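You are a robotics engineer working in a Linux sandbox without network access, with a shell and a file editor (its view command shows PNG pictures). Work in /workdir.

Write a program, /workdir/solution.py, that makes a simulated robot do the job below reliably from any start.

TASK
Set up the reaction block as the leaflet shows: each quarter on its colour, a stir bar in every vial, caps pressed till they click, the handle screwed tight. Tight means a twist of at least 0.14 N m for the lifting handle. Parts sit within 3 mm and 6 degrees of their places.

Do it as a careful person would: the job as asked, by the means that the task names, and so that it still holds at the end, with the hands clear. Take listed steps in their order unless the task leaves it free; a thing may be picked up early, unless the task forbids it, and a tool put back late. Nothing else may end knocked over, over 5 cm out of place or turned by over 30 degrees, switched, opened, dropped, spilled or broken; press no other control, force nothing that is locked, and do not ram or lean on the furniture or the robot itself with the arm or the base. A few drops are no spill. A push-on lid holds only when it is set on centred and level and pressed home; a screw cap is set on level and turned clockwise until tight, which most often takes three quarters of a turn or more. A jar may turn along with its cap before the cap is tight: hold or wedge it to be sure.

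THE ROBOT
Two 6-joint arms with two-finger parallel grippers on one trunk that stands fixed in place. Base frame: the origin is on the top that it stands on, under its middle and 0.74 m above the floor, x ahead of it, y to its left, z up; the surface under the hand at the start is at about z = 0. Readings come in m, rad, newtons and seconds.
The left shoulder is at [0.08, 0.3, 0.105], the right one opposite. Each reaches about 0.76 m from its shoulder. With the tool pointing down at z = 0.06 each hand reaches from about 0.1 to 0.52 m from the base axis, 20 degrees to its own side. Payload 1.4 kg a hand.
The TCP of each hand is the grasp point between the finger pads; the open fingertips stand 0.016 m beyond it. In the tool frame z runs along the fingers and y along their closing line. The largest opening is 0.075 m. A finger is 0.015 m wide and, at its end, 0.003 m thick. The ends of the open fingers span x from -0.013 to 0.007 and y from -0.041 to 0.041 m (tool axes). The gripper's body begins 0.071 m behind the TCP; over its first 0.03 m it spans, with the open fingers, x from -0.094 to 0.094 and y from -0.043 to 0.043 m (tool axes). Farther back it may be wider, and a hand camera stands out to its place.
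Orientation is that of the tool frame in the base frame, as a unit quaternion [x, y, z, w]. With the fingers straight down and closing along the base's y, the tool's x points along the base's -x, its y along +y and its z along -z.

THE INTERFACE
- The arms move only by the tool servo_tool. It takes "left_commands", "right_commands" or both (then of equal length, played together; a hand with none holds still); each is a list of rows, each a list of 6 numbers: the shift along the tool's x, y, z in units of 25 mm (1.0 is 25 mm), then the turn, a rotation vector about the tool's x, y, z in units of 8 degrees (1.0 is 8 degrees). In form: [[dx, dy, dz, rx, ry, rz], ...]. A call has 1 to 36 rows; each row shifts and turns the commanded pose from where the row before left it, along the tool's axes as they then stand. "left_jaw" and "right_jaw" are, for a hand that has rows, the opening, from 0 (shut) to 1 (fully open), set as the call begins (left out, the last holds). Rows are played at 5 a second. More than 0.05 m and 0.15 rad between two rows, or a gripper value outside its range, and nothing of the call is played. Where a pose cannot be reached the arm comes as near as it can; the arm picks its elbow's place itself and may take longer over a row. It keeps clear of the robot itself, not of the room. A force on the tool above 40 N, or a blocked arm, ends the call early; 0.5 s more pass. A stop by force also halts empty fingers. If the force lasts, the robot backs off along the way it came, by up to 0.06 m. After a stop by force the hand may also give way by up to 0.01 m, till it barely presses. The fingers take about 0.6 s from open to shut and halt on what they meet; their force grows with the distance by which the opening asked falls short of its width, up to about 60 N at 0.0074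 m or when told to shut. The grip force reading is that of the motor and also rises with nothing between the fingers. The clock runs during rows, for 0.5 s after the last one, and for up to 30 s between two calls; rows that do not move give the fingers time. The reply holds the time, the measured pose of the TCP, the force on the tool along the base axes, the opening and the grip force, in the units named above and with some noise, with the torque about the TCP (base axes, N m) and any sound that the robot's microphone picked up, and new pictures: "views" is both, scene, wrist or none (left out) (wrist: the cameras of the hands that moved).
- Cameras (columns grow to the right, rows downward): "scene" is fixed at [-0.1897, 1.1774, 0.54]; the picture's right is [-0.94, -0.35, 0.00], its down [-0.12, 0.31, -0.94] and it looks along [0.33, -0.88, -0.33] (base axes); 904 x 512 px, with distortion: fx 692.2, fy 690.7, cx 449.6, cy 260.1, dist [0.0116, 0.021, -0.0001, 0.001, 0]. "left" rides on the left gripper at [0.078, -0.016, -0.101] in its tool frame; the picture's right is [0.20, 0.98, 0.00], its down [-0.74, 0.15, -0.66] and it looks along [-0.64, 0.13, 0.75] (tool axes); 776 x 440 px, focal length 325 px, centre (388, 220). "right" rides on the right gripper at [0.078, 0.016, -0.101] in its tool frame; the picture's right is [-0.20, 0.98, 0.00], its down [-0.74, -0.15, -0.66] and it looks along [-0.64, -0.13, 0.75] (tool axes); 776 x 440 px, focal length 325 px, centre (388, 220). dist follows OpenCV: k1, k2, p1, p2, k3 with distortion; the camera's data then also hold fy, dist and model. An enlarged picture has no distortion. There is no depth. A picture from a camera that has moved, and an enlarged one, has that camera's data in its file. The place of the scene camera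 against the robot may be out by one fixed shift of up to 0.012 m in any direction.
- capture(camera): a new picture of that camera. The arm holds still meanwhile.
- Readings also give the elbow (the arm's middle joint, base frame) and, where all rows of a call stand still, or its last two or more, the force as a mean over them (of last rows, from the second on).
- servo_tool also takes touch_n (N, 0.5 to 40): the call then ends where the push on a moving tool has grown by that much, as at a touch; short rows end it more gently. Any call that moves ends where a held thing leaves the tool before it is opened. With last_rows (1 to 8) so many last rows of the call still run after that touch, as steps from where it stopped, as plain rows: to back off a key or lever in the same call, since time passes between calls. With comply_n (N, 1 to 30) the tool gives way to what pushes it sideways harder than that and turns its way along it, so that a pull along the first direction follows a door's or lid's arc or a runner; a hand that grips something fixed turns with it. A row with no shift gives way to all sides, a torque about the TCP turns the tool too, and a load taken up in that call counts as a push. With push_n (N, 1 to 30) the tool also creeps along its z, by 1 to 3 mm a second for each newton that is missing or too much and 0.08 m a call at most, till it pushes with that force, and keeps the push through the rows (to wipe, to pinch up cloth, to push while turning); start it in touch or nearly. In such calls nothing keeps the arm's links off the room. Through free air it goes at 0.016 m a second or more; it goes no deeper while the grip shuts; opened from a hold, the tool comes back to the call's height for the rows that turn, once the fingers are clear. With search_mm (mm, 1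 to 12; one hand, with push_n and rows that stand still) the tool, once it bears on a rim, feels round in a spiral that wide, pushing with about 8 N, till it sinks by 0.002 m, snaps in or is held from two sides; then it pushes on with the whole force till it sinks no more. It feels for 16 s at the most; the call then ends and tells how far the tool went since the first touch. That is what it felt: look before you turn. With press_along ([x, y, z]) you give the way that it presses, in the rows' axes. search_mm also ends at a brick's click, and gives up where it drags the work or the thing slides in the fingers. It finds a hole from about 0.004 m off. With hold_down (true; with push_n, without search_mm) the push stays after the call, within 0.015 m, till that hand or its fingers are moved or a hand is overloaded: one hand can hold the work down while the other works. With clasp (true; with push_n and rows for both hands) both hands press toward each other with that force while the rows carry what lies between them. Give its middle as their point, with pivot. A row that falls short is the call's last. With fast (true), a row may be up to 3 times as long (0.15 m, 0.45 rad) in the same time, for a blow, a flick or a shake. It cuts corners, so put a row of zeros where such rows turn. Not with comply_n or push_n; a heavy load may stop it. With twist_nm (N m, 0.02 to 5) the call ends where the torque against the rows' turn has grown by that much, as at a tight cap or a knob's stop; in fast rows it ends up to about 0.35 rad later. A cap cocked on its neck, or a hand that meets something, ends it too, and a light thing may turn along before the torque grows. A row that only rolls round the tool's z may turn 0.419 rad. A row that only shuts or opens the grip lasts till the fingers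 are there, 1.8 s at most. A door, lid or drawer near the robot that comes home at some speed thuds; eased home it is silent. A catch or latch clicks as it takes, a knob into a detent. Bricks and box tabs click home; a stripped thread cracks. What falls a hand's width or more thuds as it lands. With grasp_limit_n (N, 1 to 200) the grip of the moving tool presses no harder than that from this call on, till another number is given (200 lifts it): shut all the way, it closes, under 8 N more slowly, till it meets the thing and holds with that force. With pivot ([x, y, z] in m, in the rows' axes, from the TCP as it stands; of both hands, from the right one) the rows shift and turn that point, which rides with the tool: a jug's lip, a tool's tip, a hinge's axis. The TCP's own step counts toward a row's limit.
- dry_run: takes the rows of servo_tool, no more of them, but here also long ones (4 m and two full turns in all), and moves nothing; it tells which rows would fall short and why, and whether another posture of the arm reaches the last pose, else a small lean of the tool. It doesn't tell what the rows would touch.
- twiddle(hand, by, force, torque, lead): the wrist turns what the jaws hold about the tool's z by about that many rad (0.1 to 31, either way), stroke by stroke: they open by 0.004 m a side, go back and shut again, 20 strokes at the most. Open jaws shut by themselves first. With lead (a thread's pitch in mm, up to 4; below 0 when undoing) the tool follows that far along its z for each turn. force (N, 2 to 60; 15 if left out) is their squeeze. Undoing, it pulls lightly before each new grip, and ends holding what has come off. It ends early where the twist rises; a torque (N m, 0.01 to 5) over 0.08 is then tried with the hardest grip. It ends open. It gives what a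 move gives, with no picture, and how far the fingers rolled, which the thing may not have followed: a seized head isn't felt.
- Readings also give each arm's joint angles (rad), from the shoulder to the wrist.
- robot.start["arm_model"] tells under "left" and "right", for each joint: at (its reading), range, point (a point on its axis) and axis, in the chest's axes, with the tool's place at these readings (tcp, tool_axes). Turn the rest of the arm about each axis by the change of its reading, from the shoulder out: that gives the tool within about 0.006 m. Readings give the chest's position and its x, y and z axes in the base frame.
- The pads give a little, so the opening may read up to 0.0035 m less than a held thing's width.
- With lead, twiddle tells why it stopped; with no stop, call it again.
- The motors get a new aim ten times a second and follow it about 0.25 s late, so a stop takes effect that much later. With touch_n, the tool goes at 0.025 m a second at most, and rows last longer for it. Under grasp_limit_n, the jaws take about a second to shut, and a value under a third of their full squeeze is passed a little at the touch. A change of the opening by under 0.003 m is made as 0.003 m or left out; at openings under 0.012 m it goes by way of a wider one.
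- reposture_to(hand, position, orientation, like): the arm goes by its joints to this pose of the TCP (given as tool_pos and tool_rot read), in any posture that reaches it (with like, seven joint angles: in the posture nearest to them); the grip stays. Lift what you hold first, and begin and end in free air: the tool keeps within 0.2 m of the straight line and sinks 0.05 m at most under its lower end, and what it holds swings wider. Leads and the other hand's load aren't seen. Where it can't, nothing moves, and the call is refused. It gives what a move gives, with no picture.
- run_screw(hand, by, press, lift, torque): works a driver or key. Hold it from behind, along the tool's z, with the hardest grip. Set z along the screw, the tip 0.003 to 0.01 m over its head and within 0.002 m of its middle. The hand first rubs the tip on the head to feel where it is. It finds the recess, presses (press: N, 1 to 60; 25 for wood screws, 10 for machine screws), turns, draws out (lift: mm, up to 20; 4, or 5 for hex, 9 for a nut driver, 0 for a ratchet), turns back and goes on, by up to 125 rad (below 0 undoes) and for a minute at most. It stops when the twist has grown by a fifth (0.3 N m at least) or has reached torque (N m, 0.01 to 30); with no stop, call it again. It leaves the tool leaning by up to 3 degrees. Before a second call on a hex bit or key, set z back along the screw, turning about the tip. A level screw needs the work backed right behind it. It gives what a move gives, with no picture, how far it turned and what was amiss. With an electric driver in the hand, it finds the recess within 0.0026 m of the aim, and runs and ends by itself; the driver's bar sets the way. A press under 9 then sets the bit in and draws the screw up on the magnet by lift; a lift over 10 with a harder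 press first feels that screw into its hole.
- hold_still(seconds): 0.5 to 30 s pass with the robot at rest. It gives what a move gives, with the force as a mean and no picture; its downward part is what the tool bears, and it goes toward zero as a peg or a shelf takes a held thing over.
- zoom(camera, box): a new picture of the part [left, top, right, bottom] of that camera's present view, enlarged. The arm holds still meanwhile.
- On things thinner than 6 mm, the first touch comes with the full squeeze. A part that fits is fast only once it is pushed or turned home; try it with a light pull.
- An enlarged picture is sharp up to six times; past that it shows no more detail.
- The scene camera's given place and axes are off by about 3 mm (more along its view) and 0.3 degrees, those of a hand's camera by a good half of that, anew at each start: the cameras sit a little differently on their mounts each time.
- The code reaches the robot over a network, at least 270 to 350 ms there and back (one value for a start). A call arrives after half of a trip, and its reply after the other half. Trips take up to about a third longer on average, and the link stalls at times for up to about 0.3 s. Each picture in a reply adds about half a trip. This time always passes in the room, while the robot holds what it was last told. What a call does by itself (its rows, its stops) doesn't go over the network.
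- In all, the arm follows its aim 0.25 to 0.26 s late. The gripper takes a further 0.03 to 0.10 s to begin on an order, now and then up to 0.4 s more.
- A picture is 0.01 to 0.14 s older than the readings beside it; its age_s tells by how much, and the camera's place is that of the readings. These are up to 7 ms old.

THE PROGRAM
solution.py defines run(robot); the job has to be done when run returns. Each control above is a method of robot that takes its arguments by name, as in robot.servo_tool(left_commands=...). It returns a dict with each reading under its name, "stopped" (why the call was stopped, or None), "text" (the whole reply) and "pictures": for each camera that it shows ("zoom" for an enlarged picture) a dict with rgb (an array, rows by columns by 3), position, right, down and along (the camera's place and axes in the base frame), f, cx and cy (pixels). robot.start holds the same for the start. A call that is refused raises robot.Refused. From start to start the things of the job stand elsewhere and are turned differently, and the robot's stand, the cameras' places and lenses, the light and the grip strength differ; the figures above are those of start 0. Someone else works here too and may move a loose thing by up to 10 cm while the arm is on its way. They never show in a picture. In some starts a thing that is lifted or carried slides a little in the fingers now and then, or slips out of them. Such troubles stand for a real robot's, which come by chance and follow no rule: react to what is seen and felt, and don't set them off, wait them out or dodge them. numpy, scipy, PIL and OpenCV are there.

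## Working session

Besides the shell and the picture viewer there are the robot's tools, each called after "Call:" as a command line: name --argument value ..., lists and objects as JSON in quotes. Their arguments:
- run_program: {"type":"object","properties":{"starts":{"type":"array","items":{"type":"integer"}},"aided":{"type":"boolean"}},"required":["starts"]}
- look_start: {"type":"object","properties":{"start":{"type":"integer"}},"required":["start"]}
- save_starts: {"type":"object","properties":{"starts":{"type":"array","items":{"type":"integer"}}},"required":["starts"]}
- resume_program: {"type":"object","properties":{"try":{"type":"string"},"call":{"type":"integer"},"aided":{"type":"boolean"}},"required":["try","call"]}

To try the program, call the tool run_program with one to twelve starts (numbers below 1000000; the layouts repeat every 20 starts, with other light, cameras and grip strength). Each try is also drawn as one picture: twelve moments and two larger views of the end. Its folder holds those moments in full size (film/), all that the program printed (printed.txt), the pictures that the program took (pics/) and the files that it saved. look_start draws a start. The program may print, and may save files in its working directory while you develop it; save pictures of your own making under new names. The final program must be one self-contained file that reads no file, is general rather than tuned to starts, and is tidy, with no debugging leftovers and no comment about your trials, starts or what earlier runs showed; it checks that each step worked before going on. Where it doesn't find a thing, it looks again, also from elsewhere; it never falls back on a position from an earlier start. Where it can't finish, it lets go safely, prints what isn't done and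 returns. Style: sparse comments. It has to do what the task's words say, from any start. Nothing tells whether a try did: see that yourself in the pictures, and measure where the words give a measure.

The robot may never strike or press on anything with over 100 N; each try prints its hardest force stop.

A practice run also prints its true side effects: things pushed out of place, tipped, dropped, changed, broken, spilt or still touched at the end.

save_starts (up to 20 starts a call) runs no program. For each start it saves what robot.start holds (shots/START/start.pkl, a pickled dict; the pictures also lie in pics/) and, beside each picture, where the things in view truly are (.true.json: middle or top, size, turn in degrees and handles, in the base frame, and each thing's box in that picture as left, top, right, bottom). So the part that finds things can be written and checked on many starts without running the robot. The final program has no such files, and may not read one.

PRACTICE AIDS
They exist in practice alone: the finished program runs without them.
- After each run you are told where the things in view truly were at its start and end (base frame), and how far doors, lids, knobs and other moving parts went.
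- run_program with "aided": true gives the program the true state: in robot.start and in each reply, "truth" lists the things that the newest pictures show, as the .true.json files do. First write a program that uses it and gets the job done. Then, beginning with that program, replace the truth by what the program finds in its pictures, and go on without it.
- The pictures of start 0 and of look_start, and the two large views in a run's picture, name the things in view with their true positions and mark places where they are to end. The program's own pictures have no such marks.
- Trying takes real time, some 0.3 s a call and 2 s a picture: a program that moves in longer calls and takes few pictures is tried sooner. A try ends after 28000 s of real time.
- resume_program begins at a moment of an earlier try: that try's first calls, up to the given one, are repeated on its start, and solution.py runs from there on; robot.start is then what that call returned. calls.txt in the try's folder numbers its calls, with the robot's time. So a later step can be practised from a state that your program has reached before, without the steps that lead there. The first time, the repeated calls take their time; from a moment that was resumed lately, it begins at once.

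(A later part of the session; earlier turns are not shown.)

```bash
cd /workdir && cat src/f_room.py src/g_find.py
```

```text
def finger_points():
    points = []
    for z in np.array([16, 13, 10, 6, 2, -3, -8, -14, -21, -29, -38, -47, -57, -71]) * 1e-3:
        back, thick = (np.interp(-z, -FINGER[:, 0], FINGER[:, k]) for k in (1, 2))
        points += [grid(np.linspace(back, FINGER_EDGE, 2 + int((FINGER_EDGE - back) / (0.006 - z / 7))), (0, thick), [z])]
    return np.vstack(points)


def barrel(r, centres, R=np.eye(3), n=8):
    return (np.array(centres)[:, None] + r * heading(np.arange(n) * 2 * np.pi / n) @ R.T).reshape(-1, 3)


FINGER_POINTS = finger_points()
BODY_POINTS = np.vstack([grid(np.linspace(-0.094, 0.009, 8), np.linspace(-0.043, 0.043, 7), [-0.071]),
                         grid(np.linspace(-0.094, 0.009, 4), (-0.043, 0.043), [-0.09]),
                         barrel(0.03, [[-0.044, 0, z] for z in (-0.115, -0.14, -0.165, -0.19)])])
CAMERA_POINTS = np.vstack([grid((0.064, 0.079, 0.094), (-0.031, -0.016, 0), (-0.087, -0.102, -0.118)),
                           grid((0.025, 0.045), (-0.02, 0), (-0.095, -0.115))])
WRIST_POINTS = np.vstack([grid((0.013, 0.05, 0.1), (-0.03, 0.03), (0.03, 0.1)),
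                          barrel(0.035, [[0, -0.035, 0], [0, 0.035, 0]], about(0, np.pi / 2), 6)])
FORE_POINTS = barrel(0.032, [[x, 0, 0.06] for x in (0.06, 0.11, 0.16, 0.2)], about(1, np.pi / 2), 6)
FAR = 0.03
FLOOR_GRID = grid(np.arange(-0.02, 0.66, 0.004), np.arange(-0.6, 0.68, 0.004), [0])
HIGH_POSTURE = [-0.2, 1.45, 1.3, 0]


def hand_points(arm, gap):
    finger = FINGER_POINTS + np.asarray(gap)[..., None, None] * EY / 2
    rest = np.vstack([BODY_POINTS, CAMERA_POINTS * [1, arm.side, 1]])
    return np.concatenate([finger, finger * [1, -1, 1], np.broadcast_to(rest, finger.shape[:-2] + rest.shape)], -2)


@functools.lru_cache(None)
def skin(shape):
    P = np.vstack([e[0] for eye in heading(np.arange(3.0)) for e in shape.edges(eye)])
    return P[np.unique(np.round(P / 0.005), axis=0, return_index=True)[1]]


def load_of(arm):
    return put(arm.held.local, skin(arm.held.shape)) if arm.held else None


def own_clearance(arm, q, hand):
    """Roughly how far the hand keeps from the arm's mount, turret and upper arm, and from the trunk, as the motors see it."""
    q = q - arm.params[:6]
    upper, _, _, tool = links(arm.base, q)
    P = put(tool, hand)
    return np.min([block(P - arm.base, (-0.043, -0.079, -1), (0.043, 0.079, 0.091)),
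                   tube(P - arm.base - 0.011 * heading(q[..., :1]), 0, 0.054, 0, 0.145),
                   tube(put(inv(upper), P), 0, 0.041, 0, UPPER), tube(P, 0, 0.06, 0, 0.6)], (0, -1))


class Room:
    """Everything known to stand about, and the ways between."""

    def __init__(self):
        self.parts, self.ground = [], 0.105
        self.fixtures = [Part(Post(0.06, 0.08), pose()), Part(Post(0.045, 0.6), pose())]
        self.fixtures += [Part(Post(0.05, 0.15), pose([0.06, y, 0])) for y in (-0.3, 0.3)]

    def obstacles(self, skip=()):
        return [p for p in self.parts + self.fixtures if p not in skip and not p.holder]

    def distance(self, P, skip=(), floor=None):
        """How far each set of points (..., n, 3) keeps from everything, counted up to FAR."""
        sets = P.reshape((-1,) + P.shape[-2:])
        low, high = sets.min(1), sets.max(1)
        out = np.minimum(low[:, 2] - (self.ground if floor is None else floor), FAR)
        for part in self.obstacles(skip):
            middle, reach = put(part.T, part.shape.middle), part.shape.bound + FAR
            rows = np.flatnonzero((norm(np.clip(middle, low, high) - middle) < reach) & (out > -0.004))
            if len(rows):
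                D = sets[rows] - middle
                i, j = np.nonzero(np.einsum("ijk,ijk->ij", D, D) < reach ** 2)
                np.minimum.at(out, rows[i], part.shape.distance(D[i, j] @ part.T[:3, :3] + part.shape.middle))
        return out.reshape(P.shape[:-2])

    def clearance(self, arm, q, gap, load=None, skip=(), floor=None):
        _, fore, wrist, tool = links(arm.base, q)
        hand = hand_points(arm, gap) if load is None else np.vstack([hand_points(arm, gap), load])
        points = np.concatenate([put(tool, hand), put(wrist, WRIST_POINTS), put(fore, FORE_POINTS)], -2)
        own = np.minimum(own_clearance(arm, q, hand), tube(points - arm.base * [1, -1, 1], 0, 0.06, 0, 0.4).min(-1))
        return np.minimum(np.maximum(own, 0.3 * own + 0.004), self.distance(points, skip, floor))

    def dimness(self, eyes, targets, skip=()):
        """A cost for looking at the targets from a low angle, or past other things."""
        way = unit(eyes - targets)
        rays = np.reshape(targets, (-1, 1, 3)) + way[:, None] * np.arange(0.015, 0.11, 0.008)[:, None]
        return 0.7 * (1 - way[:, 2] ** 2) + 1.3 * ramp(self.distance(rays, skip, -1), 0.012, -0.003)

    def stoop(self, arm, q, gap):
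        """How low the hand comes, and how deep its outer parts dip among the low things on the table."""
        tool = forward(arm.base, q)
        P = put(tool, hand_points(arm, gap))
        return P[..., 2].min(-1), (ramp(radius(P - tool[..., None, :3, 3]), 0.03, 0.07) * ramp(P[..., 2], 0.03, 0.012)).max(-1)

    def free_spots(self, parts):
        """Level places on the table or a board, clear of everything, some for one arm and some for the other."""
        size, (bare, height) = max(parts[0].shape.outer + 0.004, 0.024), self.level
        P = (FLOOR_GRID + height[:, None] * EZ)[(bare > size) & (abs(FLOOR_GRID[:, 1]) < 0.5) & (FLOOR_GRID[:, 0] > 0.1)]
        body = barrel(size, [EZ * 0.02, EZ * 0.05])
        clear = self.distance(P[:, None] + np.vstack([body, EZ * 0.02]), parts if len(parts) == 1 else (), -1)
        P, clear = P[clear > 0.012], clear[clear > 0.012]
        reach = np.array([abs(radius(P - arm.base) - 0.3) for arm in self.arms])
        out = []
        for worry in [reach.max(0), reach[0], reach[1]] * 2 + [reach.max(0)] * 2:
            crowded = sum(ramp(radius(P - p), 0.09, 0.04) for p in out)
            if len(P):
                out.append(P[(np.maximum(worry, 0.03) - 3 * clear + crowded).argmin()])
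        return np.reshape(out, (-1, 3))

    def surplus(self, arm, corners, gap, load):
        """A path through the corners, and by how much it is clearer than it needs to be."""
        path = np.vstack([np.linspace(a, b, 2 + int(abs(b - a).max() / 0.02)) for a, b in zip(corners, corners[1:])])
        clear = self.clearance(arm, path, gap, load)
        run = np.r_[0, np.cumsum(norm(np.diff(forward(arm.base, path)[:, :3, 3], axis=0)))]
        wanted = np.minimum(0.02, np.minimum(min(clear[0], 0.005) + 0.1 * run, min(clear[-1], 0.005) + 0.1 * (run[-1] - run)))
        return (clear - wanted).min(), path

    def escape(self, arm, q, gap, load):
        """A place a little way off in the open, which the hand reaches from q in a straight move."""
        tool = forward(arm.base, q)
        ways = grid(np.arange(12) * 30 * DEG, np.array([5, 30, 60]) * DEG)
        ways = np.vstack([heading(ways[:, 0]) * np.cos(ways[:, 1:]) + EZ * np.sin(ways[:, 1:]), EZ, -tool[:3, 2]]) * 0.07
        J = (forward(arm.base, q + 1e-4 * np.eye(6)[:3])[:, :3, 3] - tool[:3, 3]) / 1e-4
        ends = np.vstack([inverse(arm.base, shifted(np.tile(tool, (len(ways), 1, 1)), ways)),
                          q + np.c_[ways @ np.linalg.inv(J), 0 * ways]])
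        ends = ends[(arm.leeway(ends) > min(arm.leeway(q), 0) - 1e-6) & (abs(ends - q).max(1) < 0.8)]
        if not len(ends):
            return q
        share = np.linspace(0.12, 1, 8)
        clear = self.clearance(arm, q + (ends - q)[:, None] * share[:, None], gap, load)
        height = forward(arm.base, ends)[:, 2, 3]
        return ends[((clear - 0.01 * share).min(1) + 0.1 * clear.mean(1) + 0.03 * height).argmax()]

    def route(self, arm, goal, gap, start=None):
        """A path to the goal: straight in joint space or, if need be, with the shoulder raised on the way."""
        start, best = arm.angles if start is None else start, (-np.inf, None)
        load = load_of(arm)
        least = min(arm.leeway(start), arm.leeway(goal), 0) - 1e-6
        for cramped in (False, True):
            ends = [self.escape(arm, q, gap, load) if cramped else q for q in (start, goal)]
            raised = [[q - [q[0] * swing, lift, 0, 0, 0, 0] for swing, lift in ((0, 0), (0, 0.12), (0, 0.25), (0, 0.45), (0.3, 0.25))]
                      + [np.r_[0.7 * q[0], HIGH_POSTURE, q[5]]] for q in ends]
            ways = [[raised[0][i], raised[1][j]] for i, j in sorted(itertools.product(range(6), repeat=2), key=sum)]
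            for way in ways + [[raised[0][i], raised[0][5], raised[1][5], raised[1][i]] for i in (1, 2, 4)]:
                corners = [start, ends[0], *way, ends[1], goal]
                if arm.leeway(np.array(corners)).min() >= least:
                    best = max(best, self.surplus(arm, corners, gap, load), key=lambda b: b[0])
                    if best[0] > -0.001:
                        return best[1]
        return best[1] if best[0] > -0.008 else None


def outlines(view, paint):
    mask = np.uint8((likeness(view.smooth, paint) > 0.5) & view.free)
    return [c[:, 0].astype(float) for c in cv2.findContours(mask, cv2.RETR_EXTERNAL, cv2.CHAIN_APPROX_NONE)[0] if len(c) >= 16]


def find_dots(view):
    """The holder's pose from three or four of its colour dots, with their places in its frame and in the picture."""
    options = []
    for paint, angle in QUADRANT.items():
        options.append([None])
        for outline in outlines(view, paint):
            P = np.float32(view.at_height(outline, FLOOR)[:, :2])
            centre, r = cv2.minEnclosingCircle(P)
            if 0.009 < r < 0.02 and cv2.contourArea(P) > 0.45 * np.pi * r * r:
                options[-1].append((0.036 * np.exp(1j * (angle + np.pi / 4)), complex(*centre)))
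    best = (0.009, None)
    for dots in itertools.product(*options):
        if sum(d is not None for d in dots) >= 3:
            own, seen = np.array([d for d in dots if d]).T
            spin, centre = np.polyfit(own, seen, 1)
            error = abs(own * spin + centre - seen).max() + 0.003 * (4 - len(own))
            if error < best[0] and 0.72 < abs(spin) < 1.35:
                own, seen = (np.c_[z.real, z.imag, [FLOOR] * len(z)] for z in (own, seen))
                best = error, (pose([centre.real, centre.imag, 0], about(2, np.angle(spin))), own, view.pixel(seen))
    return best[1]


def measure_camera(view, stirrer):
    """Places the view's camera against the holder, however far it was off. Tells whether that worked."""
    found = find_dots(view)
    if found is None:
        return False
    P, start = put(stirrer.T, found[1]), view.cam

    def misfit(x):
        view.place(nudged(start, x))
        return np.r_[(view.pixel(P) - found[2]).ravel() / (0.004 * view.f), x / np.repeat([0.02, 0.07], 3)]

    view.place(nudged(start, least_squares(misfit, np.zeros(6), x_scale=0.01).x))
    for reach in (0.004, 0.0015):
        adjust([view], [stirrer], reach=reach, loose=(0.02, 0.1))
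    return stirrer.match > 0.55 and stirrer.points > 80


def tones(rgb):
    """Lightness, warmth and greenness, on scales on which a change of light is a mere shift."""
    logs = np.log(np.asarray(rgb, np.float32) + 6)
    return logs @ np.array([[0.3, 1, -0.5], [0.5, 0, 1], [0.2, -1, -0.5]], np.float32)


def paint_map(view, paint):
    if paint in HUES:
        return likeness(view.smooth, paint)
    light, warmth, green = np.moveaxis(tones(view.smooth), -1, 0)
    tint = abs(warmth) + abs(green)
    usual = np.median(light[view.free])
    if paint == "black":
        return ramp(light - usual, -0.45, -0.85) * ramp(tint, 0.45, 0.3)
    pale = light - 1.2 * tint
    k = int(view.f * (0.06 if paint == "label" else 0.17)) | 1
    return ramp(cv2.morphologyEx(pale, cv2.MORPH_TOPHAT, np.ones((k, k), np.uint8)), 0.1, 0.4) * ramp(tint, 0.3, 0.18)


def hulls(part):
    if isinstance(part.shape, Stirrer):
        bodies = [grid((-0.125, 0.081), (-0.08, 0.08), (0, 0.045)), barrel(0.07, [EZ * 0.05, EZ * RIM])]
    elif isinstance(part.shape, Ring):
        P = np.stack([spots(r, z, 16) for r in (Ring.inner, Ring.outer + 0.001) for z in (0, Ring.height)], 1)
        bodies = np.concatenate([P, np.roll(P, 1, 0)], 1)
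    else:
        bodies = [skin(part.shape)]
    return [put(part.T, P) for P in bodies]


def floor_map(view, parts):
    """The pixels that neither the hand nor one of these parts takes up."""
    return view.free & ~view.cover(P for part in parts for P in hulls(part))


def sight(view, known, paint):
    """Where a paint may be looked for, where it is seen, and what speaks against a part's border."""
    floor, like = floor_map(view, known), paint_map(view, paint)
    if paint == "orange":
        floor |= (like > 0.5) & floor_map(view, [p for p in known if p.shape.paint == paint])
    return view, floor, like, like + 3 * ramp(hsv(view.smooth)[..., 1], 0.45, 0.6) if paint == "label" else like


def shown(view, P):
    uv = view.pixel(P)
    return np.flatnonzero((norm(P - view.eye) < 0.5) & view.inside(uv, -0.06 * view.f))


def paint_scores(shape, poses, sights, quick=False):
    inner, outer = shape.stencil()
    inner, sums = inner[::max(1, len(inner) // 4)] if quick else inner, np.zeros((4, len(poses)))
    for view, floor, like, against in sights:
        i = shown(view, put(poses, shape.middle[None])[:, 0])
        weight = (0.25 / norm(poses[i, :3, 3] - view.eye)) ** 2
        uv = view.pixel(put(poses[i], inner))
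        ok = view.inside(uv) & view.pick(floor, uv)
        sums[:2, i] += weight * [(view.pick(like, uv) * ok).mean(1), ok.mean(1)]
        if not quick:
            uv, low = (view.pixel(put(poses[i], outer - EZ * z)) for z in (0, shape.drop))
            ok = view.inside(uv) & view.inside(low) & view.pick(floor, uv) & view.pick(floor, low)
            sums[2:, i] += weight * [(np.minimum(view.pick(against, uv), view.pick(against, low)) * ok).mean(1), ok.mean(1)]
    return (sums[0] / (sums[1] + 0.15) - (0 if quick else (sums[2] + 0.1) / (sums[3] + 0.2)))


def glass_map(view, floor):
    """Glass is a little greener than any blend of table, board and paper. Strong colours tell nothing."""
    light, warmth, green = np.moveaxis(tones(cv2.GaussianBlur(np.float32(view.smooth), (0, 0), view.f / 270)), -1, 0)
    green = green - 0.14 * warmth + 0.014 * light
    plain = floor & (abs(warmth) < 0.5) & (light > 3.7)
    green -= np.median(green[plain]) if plain.any() else 0
    plain &= (green > -0.035) & (green < 0.075)
    coarse = np.uint8(np.where(plain, green, 0)[::4, ::4] * 1000 + 100.5)
    usual = cv2.resize(cv2.medianBlur(coarse, int(view.f / 12) | 1), light.shape[::-1]) / np.float32(1000) - 0.1
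    known = cv2.erode(np.uint8(plain), np.ones((5, 5)))
    return np.stack([ramp(green - usual, 0.003, 0.018) * known, known, light], -1)


VIAL_BODY = np.vstack([heading(np.array([-0.6, 0, 0.6])) * 0.012 + EZ * z for z in (0.008, 0.016, 0.024, 0.032, 0.056)])
VIAL_BESIDE = np.vstack([grid([0], (-0.018, 0.018), (0.006, 0.018, 0.03, 0.044, 0.056)), grid([-0.015], (-0.006, 0.006), [0.068]),
                         grid([0.015], (-0.006, 0.006), [-0.006])])
VIAL_BAND = np.vstack([heading(np.array([-0.6, 0, 0.6])) * 0.0138 + EZ * z for z in (0.043, 0.032, 0.054)])


def vial_scores(shape, poses, sights, quick=False):
    sums = np.zeros((6, len(poses)))
    for view, glass in sights:
        i = shown(view, put(poses, shape.middle[None])[:, 0])
        way, axis = unit(view.eye - poses[i, :3, 3]), poses[i, :3, 2]
        side = unit(np.cross(axis, way))
        facing = pose(poses[i, :3, 3], np.stack([np.cross(side, axis), side, axis], -1))
        steep = (way * axis).sum(1)
        flipped = facing @ pose(R=about(2, np.pi * (steep < 0)))
        weight = (0.25 / norm(poses[i, :3, 3] - view.eye)) ** 2 * ramp(abs(steep), 1, 0.8)

        def read(frames, P):
            uv = view.pixel(put(frames, P))
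            return view.pick(glass, uv) * view.inside(uv)[..., None]

        sums[:2, i] += weight * read(facing, VIAL_BODY[[4, 10]] if quick else VIAL_BODY)[..., :2].mean(1).T
        if not quick:
            sums[2:4, i] += weight * read(flipped, VIAL_BESIDE)[..., :2].mean(1).T
            band = read(facing, VIAL_BAND).reshape(-1, 3, 3, 3)
            step = band[:, :1, :, 2] - band[:, 1:, :, 2]
            weight = weight * band[..., 1].mean((1, 2)) ** 2 
            sums[4:, i] += weight * [np.clip(step.min(1) * 5, -0.5, 1).mean(1), np.ones(len(i))]
    return sums[0] / (sums[1] + 0.4) - sums[2] / (sums[3] + 0.1) + 0.4 * sums[4] / (sums[5] + 0.3)


def find_leaflet(views, stirrer):
    """The longest straight border between the table and something paler behind the stirrer."""
    P = grid(np.arange(0.08, 0.4, 0.003) + stirrer.T[0, 3], np.arange(-0.62, 0.62, 0.006), [0])
    sums = np.zeros((2, len(P)), np.float32)
    for view in views:
        floor = floor_map(view, [stirrer])
        near, far = view.pixel(P - EX * 0.007), view.pixel(P + [0.004, 0, 0.006])
        ok = view.open_at(near) & view.open_at(far) & view.pick(floor, near) & (norm(P - view.eye) < 0.5)
        step = tones(view.pick(view.smooth, far[ok])) - tones(view.pick(view.smooth, near[ok]))
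        sums[:, ok] += [ramp(step[:, 1], -0.04, -0.12) * ramp(step[:, 0], -0.15, 0), np.ones(len(step))]
    rows = len(np.unique(P[:, 0]))
    border, best = (sums[0] / (sums[1] + 0.3)).reshape(rows, -1), (0.25, None)
    for slope in np.arange(-0.2, 0.21, 0.015):
        kernel = np.zeros((41, 71), np.float32)
        kernel[np.round(20 - 2 * slope * np.arange(-35, 36)).astype(int), np.arange(71)] = 1 / 71
        score = cv2.filter2D(border, -1, kernel, borderType=cv2.BORDER_CONSTANT).ravel()
        if score.max() > best[0]:
            best = score.max(), Part(Leaflet(), pose(P[score.argmax()], about(2, slope)))
    return best[1]


def level_map(views, known):
    """For each cell of the floor grid: how far round it table or board is bare, and its height."""
    sums = np.zeros((3, len(FLOOR_GRID)))
    for view in views:
        i = shown(view, FLOOR_GRID)
        uv = view.pixel(FLOOR_GRID[i] + 0.003 * EZ)
        light, warmth, green = np.moveaxis(tones(view.smooth), -1, 0)
        usual = cv2.medianBlur(np.uint8(light * 40), int(view.f / 12) | 1) / 40
        rough = (abs(light - usual) > 0.22) | (abs(warmth) > 0.55) | (abs(green) > 0.12) | (light < 3.4)
        weight = (view.inside(uv) & view.pick(floor_map(view, known), uv)) * (0.25 / norm(FLOOR_GRID[i] - view.eye)) ** 4
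        sums[:, i] += weight * [view.pick(warmth, uv), view.pick(rough, uv), np.ones(len(i))]
    sheet = lambda a: a.reshape(len(np.unique(FLOOR_GRID[:, 0])), -1)
    away = lambda cells: cv2.distanceTransform(np.pad(np.uint8(~sheet(cells)), 1), cv2.DIST_L2, 5)[1:-1, 1:-1].ravel() * 0.004
    seen, (warmth, rough) = sums[2] > 0.02, sums[:2] / (sums[2] + 1e-9)
    barred = (seen & (rough > 0.4)) | (away(seen) > 0.035)
    warm = warmth > np.percentile(warmth[seen & ~barred], [12, 80]).mean()
    warm = away(seen & warm) < away(seen & ~warm)
    return np.maximum(away(barred | ~warm), away(barred | warm)), 0.006 * ~warm


def peaks(poses, scores, shape, least, most, apart=0):
    ends = put(poses, shape.middle + np.outer((-1, 1), EX) * (0.02 if isinstance(shape, Quarter) else 0))
    out = []
    while len(out) < most and len(scores) and scores.max() > least:
        k = scores.argmax()
        out.append((scores[k], poses[k]))
        scores = np.where(norm(ends - ends[k]).max(1) < (apart or np.clip(shape.bound, 0.016, 0.022 if shape.opaque else 0.03)), -9, scores)
    return out


def guesses(shape, views, known, places):
    """Likely poses of such a part, with its middle over one of the places."""
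    turned = lambda poses, turns: (poses[:, None] @ turns).reshape(-1, 4, 4)
    if isinstance(shape, Vial):
        sights = [(v, glass_map(v, floor_map(v, known))) for v in views]
        low = places[vial_scores(shape, pose(places - 0.006 * EZ - 0.01 * EX), sights, True) > 0.2]
        sets = pose(places), turned(pose(low), spins(12) @ pose([-0.02, 0, 0.012], about(1, np.pi / 2)))
        sets = [poses[vial_scores(shape, poses, sights, True) > 0.15] for poses in sets]
        return [peak for poses in sets for peak in peaks(poses, vial_scores(shape, poses, sights), shape, 0.22, 7)]
    sights = [sight(v, known, shape.paint) for v in views]
    poses = pose(places[paint_scores(shape, pose(places), sights, True) > 0.2])
    if not shape.symmetric:
        poses = turned(poses, spins(20, 180) if isinstance(shape, Bar) else spins(6))
    return peaks(poses, paint_scores(shape, poses, sights), shape, 0.2, 2 * shape.count + (3 if isinstance(shape, Quarter) else 1))


def refine(part, views, known, reach=0.004):
    """Fits the part to the nearest views that show it, and leaves these as they were."""
    middle = put(part.T, part.shape.middle)
    views = sorted((v for v in views if v.open_at(v.pixel(middle))), key=lambda v: norm(v.eye - middle) / v.f)[:4]
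    cameras = [v.cam for v in views]
    adjust(views, [part], [p for p in known if norm(p.T[:3, 3] - middle) < 0.25], reach, (0.001, 0.2 * DEG))
    for view, cam in zip(views, cameras):
        view.place(cam)


def overlap(a, b):
    return a.shape.distance(put(inv(a.T) @ b.T, skin(b.shape))).min() < -0.003 or norm(a.middle - b.middle) < 0.012


def genuine(part, views):
    """An empty saddle has the outline of a stir bar, but is no paler than what is round it."""
    def paleness(view, P):
        uv = view.pixel(put(part.T, P))
        light, warmth, green = tones(view.sample(uv[view.open_at(uv)])).T
        return light - 1.2 * (abs(warmth) + abs(green))

    if not isinstance(part.shape, Bar):
        return True
    top, around = grid((-0.0015, 0, 0.0015), np.linspace(-0.005, 0.005, 5), [0.002]), spots(0.016, -0.004, 24)
    samples = ((paleness(view, top), paleness(view, around)) for view in views)
    return any(min(len(a), len(b)) > 6 and np.percentile(a, 70) > np.median(b) + 0.24 for a, b in samples)


def detect(shape, views, known, places):
    """Parts of that shape that the views show, the surest first."""
    found, kept = [], []
    for score, T in guesses(shape, views, known, places):
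        part = Part(shape, T)
        refine(part, views, known)
        part.score = score + part.match
        found.append(part)
    for part in sorted(found, key=lambda p: -p.score):
        sure = part.match > 0.42 and part.score > shape.least and genuine(part, views)
        if sure and not any(overlap(other, part) for other in kept + known):
            kept.append(part)
    return kept


def patches(shape, views, known, centre):
    """Points near the centre, at any height, round which all views show the part's paint."""
    span, size = np.arange(-0.16, 0.161, 0.005), 0.006 if isinstance(shape, Ring) else 0.4 * shape.outer
    P = centre * [1, 1, 0] + grid(span, span, np.arange(0.005, 0.14, 0.007))
    sums = np.zeros((2, len(P)))
    for view in views:
        like = paint_map(view, shape.paint) * floor_map(view, [p for p in known if p.shape.paint == shape.paint or shape.paint not in HUES])
        like = cv2.GaussianBlur(np.float32(like), (0, 0), size * view.f / 0.27)
        for offset in spots(0.071, 0, 12) if isinstance(shape, Ring) else [0]:
            uv = view.pixel(P + offset)
            sums += view.open_at(uv) * [np.sqrt(view.pick(like, uv)), np.ones(len(P))]
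    return [T[:3, 3] for _, T in peaks(pose(P), sums[0] / (sums[1] + 0.3 * sums[1].max()), shape, 0.2, 3, 0.025)]


def fallen(shape, views, known, centre):
    """The part that the views show best near the centre, however it lies and whatever it lies on."""
    turns = [S @ pose(R=about(1, tilt * DEG) @ about(2, spin * DEG)) for tilt, spin in [(0, 0), *shape.lies]
             for S in spins(360 if shape.symmetric and tilt % 180 == 0 else 30 if isinstance(shape, Ring) else 12)]
    tries, best = [], (0, None)
    for point, T in itertools.product(patches(shape, views, known, centre), turns):
        T = pose(point) @ T @ pose((shape.drop / 2 - shape.height) * EZ)
        shift, score = best_shift(views, [Part(shape, T)], (), 0.012, steps=9)
        tries.append((score, shifted(T, shift)))
    upright = [t for t in tries if t[1][2, 2] > 0.99]
    for _, T in [t for some, n in ((tries, 8), (upright, 2)) for t in sorted(some, key=lambda t: -t[0])[:n]]:
        part = Part(shape, T)
        for reach in (0.006, 0.003):
            part.doubt = moved_doubt(doubts(0.006, 12 * DEG), np.eye(3), part.T[:3, 3] - part.middle)
            refine(part, views, known, reach)
        if part.match > 0.5 and not any(overlap(other, part) for other in known):
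            best = max(best, ((part.match - 0.4) * part.points, part), key=lambda b: b[0])
    return best[1]


def holder_guess(view, centre, paints):
    """The pose near the centre at which the holder's dots, or the quarters on them, fit their colours best."""
    span = np.arange(-0.12, 0.121, 0.004)
    poses = (centre @ pose(grid(span, span, [0]))[:, None] @ pose(R=about(2, np.arange(-40, 41, 4) * DEG))).reshape(-1, 4, 4)
    score = np.zeros(len(poses))
    for colour in QUADRANT:
        inner, outer = spots(0.009, 0, 8), spots(0.017, 0, 8)
        if colour in paints:
            inner, outer = Quarter(colour).stencil()[0], spots(0.011, Quarter.height - 0.002, 6)
        like = likeness(view.smooth, colour) * (hsv(view.smooth)[..., 2] > 0.25)
        for P, weight in ((inner[::1 + len(inner) // 12], 1), (outer, -0.5)):
            uv = view.pixel(put(poses @ quadrant(colour), P))
            score += weight * (view.pick(like, uv) * view.open_at(uv)).mean(1)
    return poses[score.argmax()]
```

```bash
cd /workdir && sed -n 276,300p src/j_job.py; sed -n 60,241p src/e_arm.py
```

```text
            return view

        views = [inspect()] if self.approach(arm, grasp(HOVER), part.middle, grip.opening) else []
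        self.travel(arm, inverse(arm.base, grasp(HOVER)), grip.opening)
        inspect(*views)
        arm.glide(grasp(0.022))
        arm.settle(grasp(0.022), within=0.0015)
        arm.glide(grasp(0), 0.008, free=False)
        miss = arm.miss(grasp(0), tcp)
        for within in (0.002, 0.002, 0.0028, 0.0028) if norm(miss) < 0.006 else ():
            arm.settle(grasp(0), within=within, tries=1)
        log('at grasp', miss * 1e3, arm.miss(grasp(0), tcp) * 1e3, arm.wrench)
        if 0.0025 < arm.miss(grasp(0), tcp)[2] < 0.008:
            # The fingertips have met the ground, so the part lies higher than it seemed.
            part.T = shifted(part.T, (arm.miss(grasp(0), tcp)[2] - 0.002) * EZ)
            arm.relax()
        off = put(inv(arm.tool), grasp(0)[:3, 3])
        if norm(off) < 0.004:
            arm.grip(0, grasp_limit_n=shape.squeeze)
            log('gap', arm.gap, grip.width)
        if not -0.0009 - 8e-5 * shape.squeeze < arm.gap - grip.width < 0.003:
            part.T = shifted(part.T, -0.004 * EZ * (arm.gap < grip.width))
            arm.grip(grip.opening)
            arm.glide(grasp(HOVER))
            raise Trouble("the grip failed")

    @property
    def tool(self):
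        return forward(self.base, self.angles)

    @property
    def lens(self):
        return nudged(self.mount, self.params[18:])


def calibrate(arms, stirrer, sightings):
    """Fits both arms' models and the stirrer's place to the camera poses that were measured against the stirrer."""
    start, n = stirrer.T, len(MODEL_USUAL)
    doubt = np.r_[MODEL_DOUBT, MODEL_DOUBT, 0.1, 0.1, 0.001, 0.1 * DEG, 0.1 * DEG, 1.0]

    def misfit(x):
        for k, arm in enumerate(arms):
            arm.params = MODEL_USUAL + (x * doubt)[k * n:k * n + n]
        stirrer.T = nudged(start, (x * doubt)[-6:])
        return np.array([weight @ change(arm.true_pose(joints) @ arm.lens, stirrer.T @ seen) for arm, joints, seen, weight in sightings])

    x = np.r_[np.concatenate([arm.params - MODEL_USUAL for arm in arms]), np.zeros(6)] / doubt
    for scale in (30, 10, 4, 4):
        r = misfit(x)
        trust = 1 / np.sqrt(1 + (norm(r) / scale) ** 2)[:, None]
        J = np.array([((misfit(x + 1e-4 * e) - r) * trust).ravel() / 1e-4 for e in np.eye(len(x))]).T
        x = x - np.linalg.solve(J.T @ J + np.eye(len(x)), J.T @ (r * trust).ravel() + x)
    return norm(misfit(x))


def sighting(view, stirrer):
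    noise = view.spread * 2 + np.diag(np.repeat([0.0004, 0.08 * DEG], 3) ** 2)
    return view.arm, view.joints, inv(stirrer.T) @ view.cam, np.linalg.inv(np.linalg.cholesky(noise))


FRICTION = np.array([4.7, 8.5, 9.2, 6.5, 4, 4.7]) * 1e-3
LEAST_MOVE = np.array([0.8, 0.8, 0.9, 1.3, 1.8, 4]) * 1e-3
SAG = np.array([0, 0, -0.002, 0, 0, 0])
STIFFNESS = np.array([80, 80, 80, 10, 10, 10])
OPEN = 0.075


class Trouble(Exception):
    pass


class Slipped(Exception):
    pass


def eased(length, step):
    """Marks along a way, with the steps short at its start and shorter still at its end."""
    for n in itertools.count(1):
        steps = np.minimum(step, np.minimum(0.014 * np.arange(1, n + 1), 0.003 * 2.3 ** np.arange(n)[::-1].clip(0, 9)))
        if steps.sum() >= length:
            return np.r_[0, np.cumsum(steps)] * length / steps.sum()


class Arm(Model):
    """Moves along paths of true joint angles, and learns how far its joints trail their commands."""

    def __init__(self, cell, name):
        super().__init__(name, cell.robot.start)
        self.cell, self.held, self.stopped, self.aim, self.failed = cell, None, None, None, []
        self.command, self.strain, self.sense = self.q.copy(), 0, np.zeros(6)
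        self.sag, self.friction = SAG.copy(), FRICTION.copy()

    def motor_angles(self, q):
        return q - self.params[:6] - self.params[6:12] * gravity_torques(self.base, q - self.params[:6]) - self.drift

    def leeway(self, q):
        return leeway(q - self.params[:6]) - 0.02

    def give(self, q, wrench, point=np.zeros(3)):
        """How far the joints yield when that point of the tool's frame exerts this force and torque."""
        return torques(self.base, q, put(forward(self.base, q), point), wrench) / STIFFNESS

    def strides(self, path):
        """The shift and the turn of the tool from each point of a path to the next."""
        tools = forward(self.base, path)
        D = inv(tools[:-1]) @ tools[1:]
        return D[:, :3, 3], turn_of(D[:, :3, :3])

    def play(self, commands, jaw=None, **options):
        if jaw is not None:
            options[self.name + "_jaw"] = float(np.clip(jaw / OPEN, 0, 1))
        marks = np.vstack([self.command, np.clip(commands, LOW - 0.1 * np.eye(6)[2], HIGH - 0.004)])
        shifts, turns = self.strides(marks)
        splits = np.maximum(norm(shifts) / 0.046, norm(turns) / 0.143).astype(int)
        commands = np.vstack([np.linspace(a, b, n + 2)[1:] for a, b, n in zip(marks, marks[1:], splits)])
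        for k in range(0, len(commands), 36):
            shifts, turns = self.strides(np.vstack([self.command, commands[k:k + 36]]))
            reply = self.cell.call("servo_tool", **{self.name + "_commands": np.c_[shifts / 0.025, turns / (8 * DEG)].tolist()}, **options)
            self.command = commands[k:k + 36][-1]
            self.stopped = reply["stopped"] or next((f"out of reach: {reply[key]}" for key in reply if "out of reach" in key), None)
            if self.stopped:
                log('STOPPED', self.stopped[:130])
                self.command, self.strain, self.sense = self.q.copy(), 0, np.zeros(6)
                if "would meet" in self.stopped and self.aim is not None:
                    self.failed += [self.aim] * 2
                break
        if self.held and (self.gap < self.held_gap - 0.005 or "left the tool" in (self.stopped or "")):
            raise Slipped("a part slipped out of the fingers")

    def bear(self, q, strain, step=0.006):
        """Commands these motor angles and some more, whether or not the arm can follow."""
        command, self.strain, self.sense = q + self.sag + strain, strain, np.zeros(6)
        shifts, turns = self.strides(np.array([self.command, command]))
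        self.play(np.linspace(self.command, command, 2 + int(max(norm(shifts[0]), 0.25 * norm(turns[0])) / step))[1:])

    def follow(self, path, step=0.035, free=True, push=0, **options):
        path = np.vstack([self.angles, path])
        shifts, turns = self.strides(path)
        effort = np.maximum.reduce([norm(shifts), norm(turns) * 0.28, abs(np.diff(path, axis=0)).max(1) * 0.28])
        time = np.r_[0, np.cumsum(effort + 1e-9)]
        path = np.array([np.interp(eased(time[-1], step), time, column) for column in path.T]).T
        idle = self.q + self.sag
        command = np.clip(self.command - self.strain, idle - 1.5 * self.friction, idle + 1.5 * self.friction)
        commands, rest, sense = [], path[0], np.zeros(6)
        for q in path[1:]:
            moves = abs(q - rest) > LEAST_MOVE
            sense, rest = np.where(moves, np.sign(q - rest), sense), np.where(moves, q, rest)
            command = np.where(moves, self.motor_angles(q) + self.sag + sense * (self.friction + self.params[12:18]), command)
            self.strain = self.give(q, push * DOWN, self.held.local[:3, 3]) if push else 0
            commands.append(command + self.strain)
        self.sense = np.where(sense, sense, self.sense)
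        self.play(np.array(commands), **options)
        if free and not self.stopped:
            self.learn(sense)

    def glide(self, T, step=0.012, **options):
        """Moves the tool in a straight line. Where the wrist is at its end, the tool leans instead."""
        start = self.tool
        d = change(start, T)
        shares = np.linspace(0, 1, 2 + int(max(norm(d[:3]) / 0.005, norm(d[3:]) / 0.03)))[1:]
        tools = np.array([nudged(start, d * s) for s in shares])
        q = inverse(self.base, tools)
        q[:, 3] = np.minimum(q[:, 3], HIGH[3] + self.params[3] - 0.01)
        self.follow(inverse(self.base, pose(tools[:, :3, 3], forward(self.base, q)[:, :3, :3])), step, **options)

    def miss(self, T, point):
        """How far a point of the tool's frame is from where it would be with the tool at T."""
        return put(self.tool, point) - put(T, point)

    def trim(self, T):
        """Adds what is missing to the command. A joint that has to turn back first crosses most of its band of friction."""
        error = np.clip(inverse(self.base, T) - self.angles, -0.03, 0.03)
        sense = np.sign(error) * (abs(error) > LEAST_MOVE)
        command = self.command + abs(sense) * (0.7 * error + (sense - self.sense) * (0.75 * self.friction + self.params[12:18]))
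        self.sense = np.where(sense, sense, self.sense)
        self.play(np.linspace(self.command, command, 3)[1:])

    def settle(self, T, point=np.zeros(3), within=0.001, tries=3):
        for k in range(tries):
            miss = self.miss(T, point)
            if norm(miss * [1, 1, 0.5]) > within:
                (self.glide if norm(miss) > 0.003 and k < 2 else self.trim)(T)

    def relax(self):
        self.bear(self.q, 0, 0.012)

    def grip(self, opening, **options):
        self.play(self.command[None], opening, **options)

    def align(self, view):
        self.drift = self.drift + inverse(self.base, view.tool) - self.true_angles(view.joints)
        view.update()

    def learn(self, sense):
        surplus = np.clip(self.command - self.q - self.sag - sense * self.friction, -0.007, 0.007) * abs(sense)
        self.sag += 0.5 * surplus
        self.friction = np.clip(self.friction + 0.15 * sense * surplus, 0.5 * FRICTION, 1.6 * FRICTION)
        excess = self.sag - np.clip(self.sag, SAG - 0.006, SAG + 0.006)
        self.sag, self.command = self.sag - excess, self.command - excess

    def wariness(self, tools):
        """Added costs for tool poses like those at which something has gone wrong, and for closing along the same line there."""
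        alike = lambda T: ramp(norm(((tools - T)[..., :3, :] * [1, 1, 1, 8]).reshape(tools.shape[:-2] + (12,))), 0.7, 0.2)
        in_line = lambda T: (norm(tools[..., :3, 3] - T[:3, 3]) < 0.025) * (tools[..., :3, 1] @ T[:3, 1]) ** 4
        return sum(0.7 * alike(T) for T in self.failed) + sum(0.3 * in_line(T) for arm in self.cell.arms for T in arm.failed)
```

```bash
cd /workdir && sed -n 1,297p src/b_shapes.py | awk 'NF' | cut -c1-150 | sed -n 25,250p
```

```text
class Shape:
    """Lean, spin and rise say how far a resting part may be off its guess, and sway how far it may turn in the fingers.
    Drop is the height of its painted body, fall that from which it may be left to slide into its seat, and play its room there.
    Lead is how far it goes into the seat at first. Lies are the tilts and spins at which it can lie once it has fallen,
    and tips those at which it may be let go on the table, each with the tilt at which it then settles.
    Seated tells how high, how tilted and how far aside it may seem to be when it is in its seat."""
    opaque, symmetric, paint, lean, spin, rise, sway, count = True, True, "steel", 4 * DEG, 1e-4, 0.0035, 1.2 * DEG, 1
    outer, height, drop, fall, play, squeeze, least = 0.0, 0.0, 0.0, 0.0, 0.001, 25, 0.85
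    lead, bias, lies, tips, seated = 0.008, 0.0, [(90, 0)], [], (0.002, 3 * DEG, 0.003)
    def __init__(self, paint=None):
        self.paint = paint or self.paint
        self.middle = EZ * self.height / 2
        self.bound = np.hypot(self.outer, self.height / 2)
    def stencil(self):
        """Points of the top face, and points just beside it."""
        return spots(self.outer * 0.6, self.height - 0.002, 8), spots(self.outer + 0.005, self.height - 0.002, 12)
    def hides(self, P):
        return self.distance(P) < -0.0002
class Leaflet(Shape):
    """A board that leans back along x, with the origin in the middle of its foot."""
    outer, height = 0.33, 0.28
    def distance(self, P):
        return np.maximum(block(P, (0, -0.215, -0.1), (0.2, 0.215, self.height)), 0.48 * P[..., 2] - 0.877 * P[..., 0])
class Stirrer(Shape):
    outer, height, symmetric = 0.15, STUD, False
    def edges(self, eye):
        dots = [circle(0.013, FLOOR, 28, INWARD, c, 0.036 * heading(a + np.pi / 4)[:2]) for c, a in QUADRANT.items()]
        return dots + [circle(0.062, RIM - 0.002, 40, OUTWARD, "steel"), circle(0.066, RIM - 0.0003, 40, INWARD, "steel"),
                       circle(0.008, POST - 0.001, 12, INWARD, "steel"), circle(0.002, STUD, 8, INWARD, "steel"),
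                       *flanks(eye, 0.008, FLOOR + 0.012, POST, 6, "steel")]
    def distance(self, P):
        rim = np.maximum(tube(P, 0.062, 0.066, PLATE, RIM), (P[..., 2] - RIM + 0.064 - radius(P)) * 0.707)
        ribs = np.maximum(tube(P, 0, 0.062, PLATE, FLOOR + 0.008), np.minimum(abs(P[..., 0]), abs(P[..., 1])) - 0.0015)
        return np.minimum.reduce([block(P, (-0.125, -0.08, -0.1), (0.081, 0.08, 0.056)), tube(P, 0, 0.077, 0.05, PLATE),
                                  tube(P, 0, 0.066, 0.05, FLOOR), rim, ribs, tube(P, 0, 0.008, FLOOR, POST), tube(P, 0, 0.003, POST, STUD)])
class Ring(Shape):
    inner, outer, height, paint = 0.0666, 0.075, 0.028, "white"
    drop, fall, sway, squeeze, lies = height, 0.012, 5 * DEG, 50, [(12, 0), (24, 0)]
    def stencil(self):
        return spots(0.071, self.height, 24), np.vstack([spots(0.059, self.height, 16), spots(0.083, self.height, 16)])
    def edges(self, eye):
        return [circle(self.outer, 0.0275, 48, INWARD, "white"), circle(self.outer, 0.001, 48, UPWARD, "white"),
                circle(self.inner, 0.026, 48, OUTWARD, "white"), circle(self.inner, 0.0017, 48, UPWARD, "white"),
                *flanks(eye, self.outer, 0, self.height, 4, "white")]
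    def distance(self, P):
        return np.maximum(tube(P, self.inner, self.outer, 0, self.height), (P[..., 2] - 0.026 + self.inner - radius(P)) * 0.707)
class Quarter(Shape):
    """Its origin lies under the vial hole, its x points away from the holder's axis."""
    outer, height, symmetric = 0.044, 0.034, False
    arc, flat, nose, bore, depth = 0.0609, 0.0019, 0.0095, 0.0142, 0.029
    socket, drop, lean, spin = np.array([0.0061, -0.0298]), height, 6 * DEG, 8 * DEG
    fall, sway, squeeze, lead, bias, lies = 0.005, 5 * DEG, 45, 0.011, 0.001, [(90, 135), (90, -135), (180, 0), (90, 0)]
    tips = [(32, 135, 0), (32, -135, 0), (32, 0, 0), (112, 135, 90), (112, -135, 90)]
    def stencil(self):
        P = grid(np.arange(-0.036, 0.037, 0.006), np.arange(-0.051, 0.052, 0.006), [self.height])
        d = self.outline(P)
        return P[(d < -0.002) & (radius(P) > self.bore + 0.002)][::2], P[(d > 0.002) & (d < 0.007)][::2]
    def outline(self, P):
        Q = P + EX * PITCH_CIRCLE
        return np.maximum.reduce([radius(Q) - self.arc, self.nose - Q[..., 0], self.flat - (Q[..., 0] - abs(Q[..., 1])) * 0.7071])
    def corners(self):
        far, near = np.sqrt(self.arc ** 2 - self.flat ** 2), self.nose * np.sqrt(2) - self.flat
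        P = np.array([[near, self.flat, 0], [far, self.flat, 0], [self.flat, far, 0], [self.flat, near, 0]])
        return P @ about(2, np.pi / 4) - EX * PITCH_CIRCLE
    def edges(self, eye):
        C, top, half, paint = self.corners() + EZ * 0.0003, EZ * 0.0333, np.pi / 4 - np.arcsin(self.flat / self.arc), self.paint
        out = [circle(self.arc, z, 14, face, paint, (-PITCH_CIRCLE, 0), -half, 2 * half)
               for z, face in ((0.0003, UPWARD), (0.0336, INWARD))]
        out += [circle(self.bore, 0.0325, 24, OUTWARD, paint)]
        for i, j, n in ((0, 1, 10), (2, 3, 10), (3, 0, 3)):
            out += [line(C[i], C[j], n, EZ, paint), line(C[i] + top, C[j] + top, n, np.cross(EZ, unit(C[j] - C[i])), paint)]
        out += [line(c, c + top, 5, -unit(c), paint) for c in C]
        if paint == "red":
            out += [circle(0.0025, 0.0325, 10, OUTWARD, paint, self.socket)]
        return out
    def distance(self, P):
        body = np.maximum.reduce([self.outline(P), -P[..., 2], P[..., 2] - 0.0336])
        r = np.minimum(radius(P) - self.bore, radius(P[..., :2] - self.socket) - 0.0025 if self.paint == "red" else 1)
        hole = np.minimum(r, (r + 0.0325 - P[..., 2]) * 0.707)
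        return np.maximum(body, -np.maximum(hole, self.height - self.depth - P[..., 2]))
class Handle(Shape):
    outer, height, shaft, neck, paint = 0.014, 0.074, 0.007, 0.0566, "black"
    drop, play, squeeze, lies = height - neck, 0.0002, 35, [(83.5, 0), (180, 0)]
    def edges(self, eye):
        return [circle(0.0118, self.height, 20, INWARD, "black"), circle(0.0134, self.neck, 24, UPWARD, "black"),
                circle(self.shaft, 0, 20, UPWARD, "shiny"), circle(self.shaft, 0.0135, 20, UPWARD, "shiny"),
                *flanks(eye, 0.0137, self.neck, 0.071, 5, "black"), *flanks(eye, self.shaft, 0, self.neck, 14, "shiny")]
    def distance(self, P):
        return np.minimum(tube(P, 0, self.shaft, 0, 0.07), tube(P, 0, 0.0134, self.neck, self.height))
class Probe(Shape):
    outer, height, rod, neck, paint = 0.0065, 0.1, 0.002, 0.0768, "orange"
    drop, fall, lies, seated = height - neck, 0.012, [(87, 0)], (0.003, 5.5 * DEG, 0.003)
    def edges(self, eye):
        return [circle(self.outer, 0.098, 16, INWARD, "orange"), circle(self.outer, self.neck, 16, UPWARD, "orange"),
                *flanks(eye, self.outer, self.neck, self.height, 8, "orange"), *flanks(eye, self.rod, 0, self.neck, 18, "steel")]
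    def distance(self, P):
        return np.minimum(tube(P, 0, self.rod, 0, self.height), tube(P, 0, self.outer, self.neck, 0.098))
class Vial(Shape):
    outer, height, label, opaque, paint = 0.0137, 0.0617, (0.0378, 0.0478), False, "label"
    count, lean, fall, seated = 4, 1.5 * DEG, 0.017, (0.005, 8 * DEG, 0.006)
    def edges(self, eye):
        return [circle(0.0139, self.label[0], 28, UPWARD, "band"), circle(0.0139, self.label[1], 28, DOWNWARD, "band"),
                circle(self.outer, self.height, 24, INWARD, "shiny"), circle(0.0126, 0.001, 20, INWARD, "shiny"),
                *flanks(eye, 0.0139, *self.label, 4, "band"), *flanks(eye, self.outer, 0, self.height, 12, "shiny")]
    def distance(self, P):
        return tube(P, 0, self.outer, 0, self.height)
    def hides(self, P):
        return tube(P, 0.0121, 0.0136, self.label[0] + 0.002, self.label[1] - 0.0003) < 0
class Cap(Shape):
    outer, height, paint = 0.0169, 0.012, "orange"
    count, lean, drop, play, squeeze = 4, 8 * DEG, height, 0.0005, 35
    lies, tips = [(15, 0), (90, 0), (180, 0)], [(15, 0, 0), (45, 0, 0)]
    def edges(self, eye):
        """An edge is a fold where the faces on both its sides are in sight, and part of the outline elsewhere."""
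        out, chamfer = flanks(eye, self.outer, 0, self.height, 3, "rim"), (0.75, 0.66)
        for r, z, faces, fold in ((self.outer, 0.0002, (DOWNWARD, OUTWARD), "fold"), (self.outer, 0.0073, (OUTWARD, OUTWARD), "fine"),
                                  (0.01695, 0.01085, (OUTWARD, chamfer), "fold"), (0.01595, self.height, (chamfer, UPWARD), "fine")):
            P, along, _, _ = circle(r, z, 32, INWARD, None)
            seen = sum((circle(r, z, 32, face, None)[2] * unit(eye - P)).sum(1) > 0.03 for face in faces)
            out += [(P[i], along[i], unit(self.middle - P[i]), paint) for i, paint in ((seen == 1, "rim"), (seen == 2, fold)) if i.any()]
        return out
    def distance(self, P):
        return np.maximum(tube(P, 0, self.outer, 0, self.height), (radius(P) - self.outer + P[..., 2] - 0.01085) * 0.707)
class Bar(Shape):
    """A short rod along y, with the origin in its middle."""
    outer, thick, symmetric, paint = 0.009, 0.0037, False, "label"
    count, lean, spin, rise, drop, squeeze, least = 4, 2 * DEG, 10 * DEG, 0.0012, 0.002, 12, 1.3
    def stencil(self):
        return grid([0], np.linspace(-0.006, 0.006, 4), [0.001]), spots(1, 0, 12) * [0.008, 0.0135, 0]
    def edges(self, eye):
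        R = about(0, -np.pi / 2)
        rod = [circle(0.0025, -self.outer, 10, UPWARD, "label"), circle(0.0025, self.outer, 10, DOWNWARD, "label"),
               *flanks(eye @ R, self.thick, -0.0065, 0.0065, 8, "label")]
        return [(P @ R.T, along @ R.T, face @ R.T, paint) for P, along, face, paint in rod]
    def distance(self, P):
        return tube(P[..., [2, 0, 1]], 0, self.thick, -self.outer, self.outer)
class Post(Shape):
    def __init__(self, outer, height):
        self.outer, self.height = outer, height
        super().__init__()
    def distance(self, P):
        return tube(P, 0, self.outer, 0, self.height)
class Saddle(Shape):
    """The small block across which a stir bar is laid out. Its place is known only roughly, so it is avoided but bars nothing."""
    outer, height = 0.009, 0.016
    def distance(self, P):
        return np.maximum(block(P, (-0.0075, -0.004, 0), (0.0075, 0.004, self.height)), 0.0015)
def doubts(shift, lean, spin=None, rise=None):
    return np.diag(np.array([shift, shift, rise or shift, lean, lean, spin or lean]) ** 2)
def moved_doubt(doubt, axes, offset):
    """A doubt given along these axes, as it is in the room's axes at a point that far off."""
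    A = np.kron(np.eye(2), axes)
    A[:3, 3:] = np.cross(axes.T, offset).T
    return A @ doubt @ A.T
class Part:
    """A thing with its pose: in the room, or in the frame of the tool that holds it."""
    def __init__(self, shape, T, doubt=None):
        self.shape, self.holder, self.local, self.seat, self.tried = shape, None, T, None, None
        self.doubt, self.expected = self.resting_doubt(rise=Shape.rise) if doubt is None else doubt, None
    def resting_doubt(self, shift=0.004, lean=None, rise=None):
        lean, spin = (lean or self.shape.lean, self.shape.spin) if self.T[2, 2] > 0.5 else (3 * DEG, 8 * DEG)
        return moved_doubt(doubts(shift, lean, spin, rise or self.shape.rise), np.eye(3), self.T[:3, 3] - self.middle)
    @property
    def T(self):
        return self.holder.tool @ self.local if self.holder else self.local
    @T.setter
    def T(self, T):
        self.local = inv(self.holder.tool) @ T if self.holder else T
    @property
    def middle(self):
        return put(self.T, self.shape.middle)
    def pose_in(self, view):
        return view.tool @ self.local if self.holder is view.arm else self.T
    def nudge(self, x):
        self.T = nudged(self.T, x)
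    def strayed(self):
        """How far the part is from the pose round which its doubt is centred."""
        if self.expected is None:
            return np.zeros(6)
        return change(self.holder.tool @ self.expected if self.holder else self.expected, self.T)
    def astray(self):
        """Whether it was let go over a seat and is still there, though not seated."""
        return bool(self.tried) and radius((self.T - self.tried.T)[:3, 3]) < 0.02 and self.T[2, 3] > self.tried.T[2, 3] - 0.01
    def hand_to(self, arm):
        T, self.holder = self.T, arm
        self.T = T
        self.expected = self.local if arm else None
```

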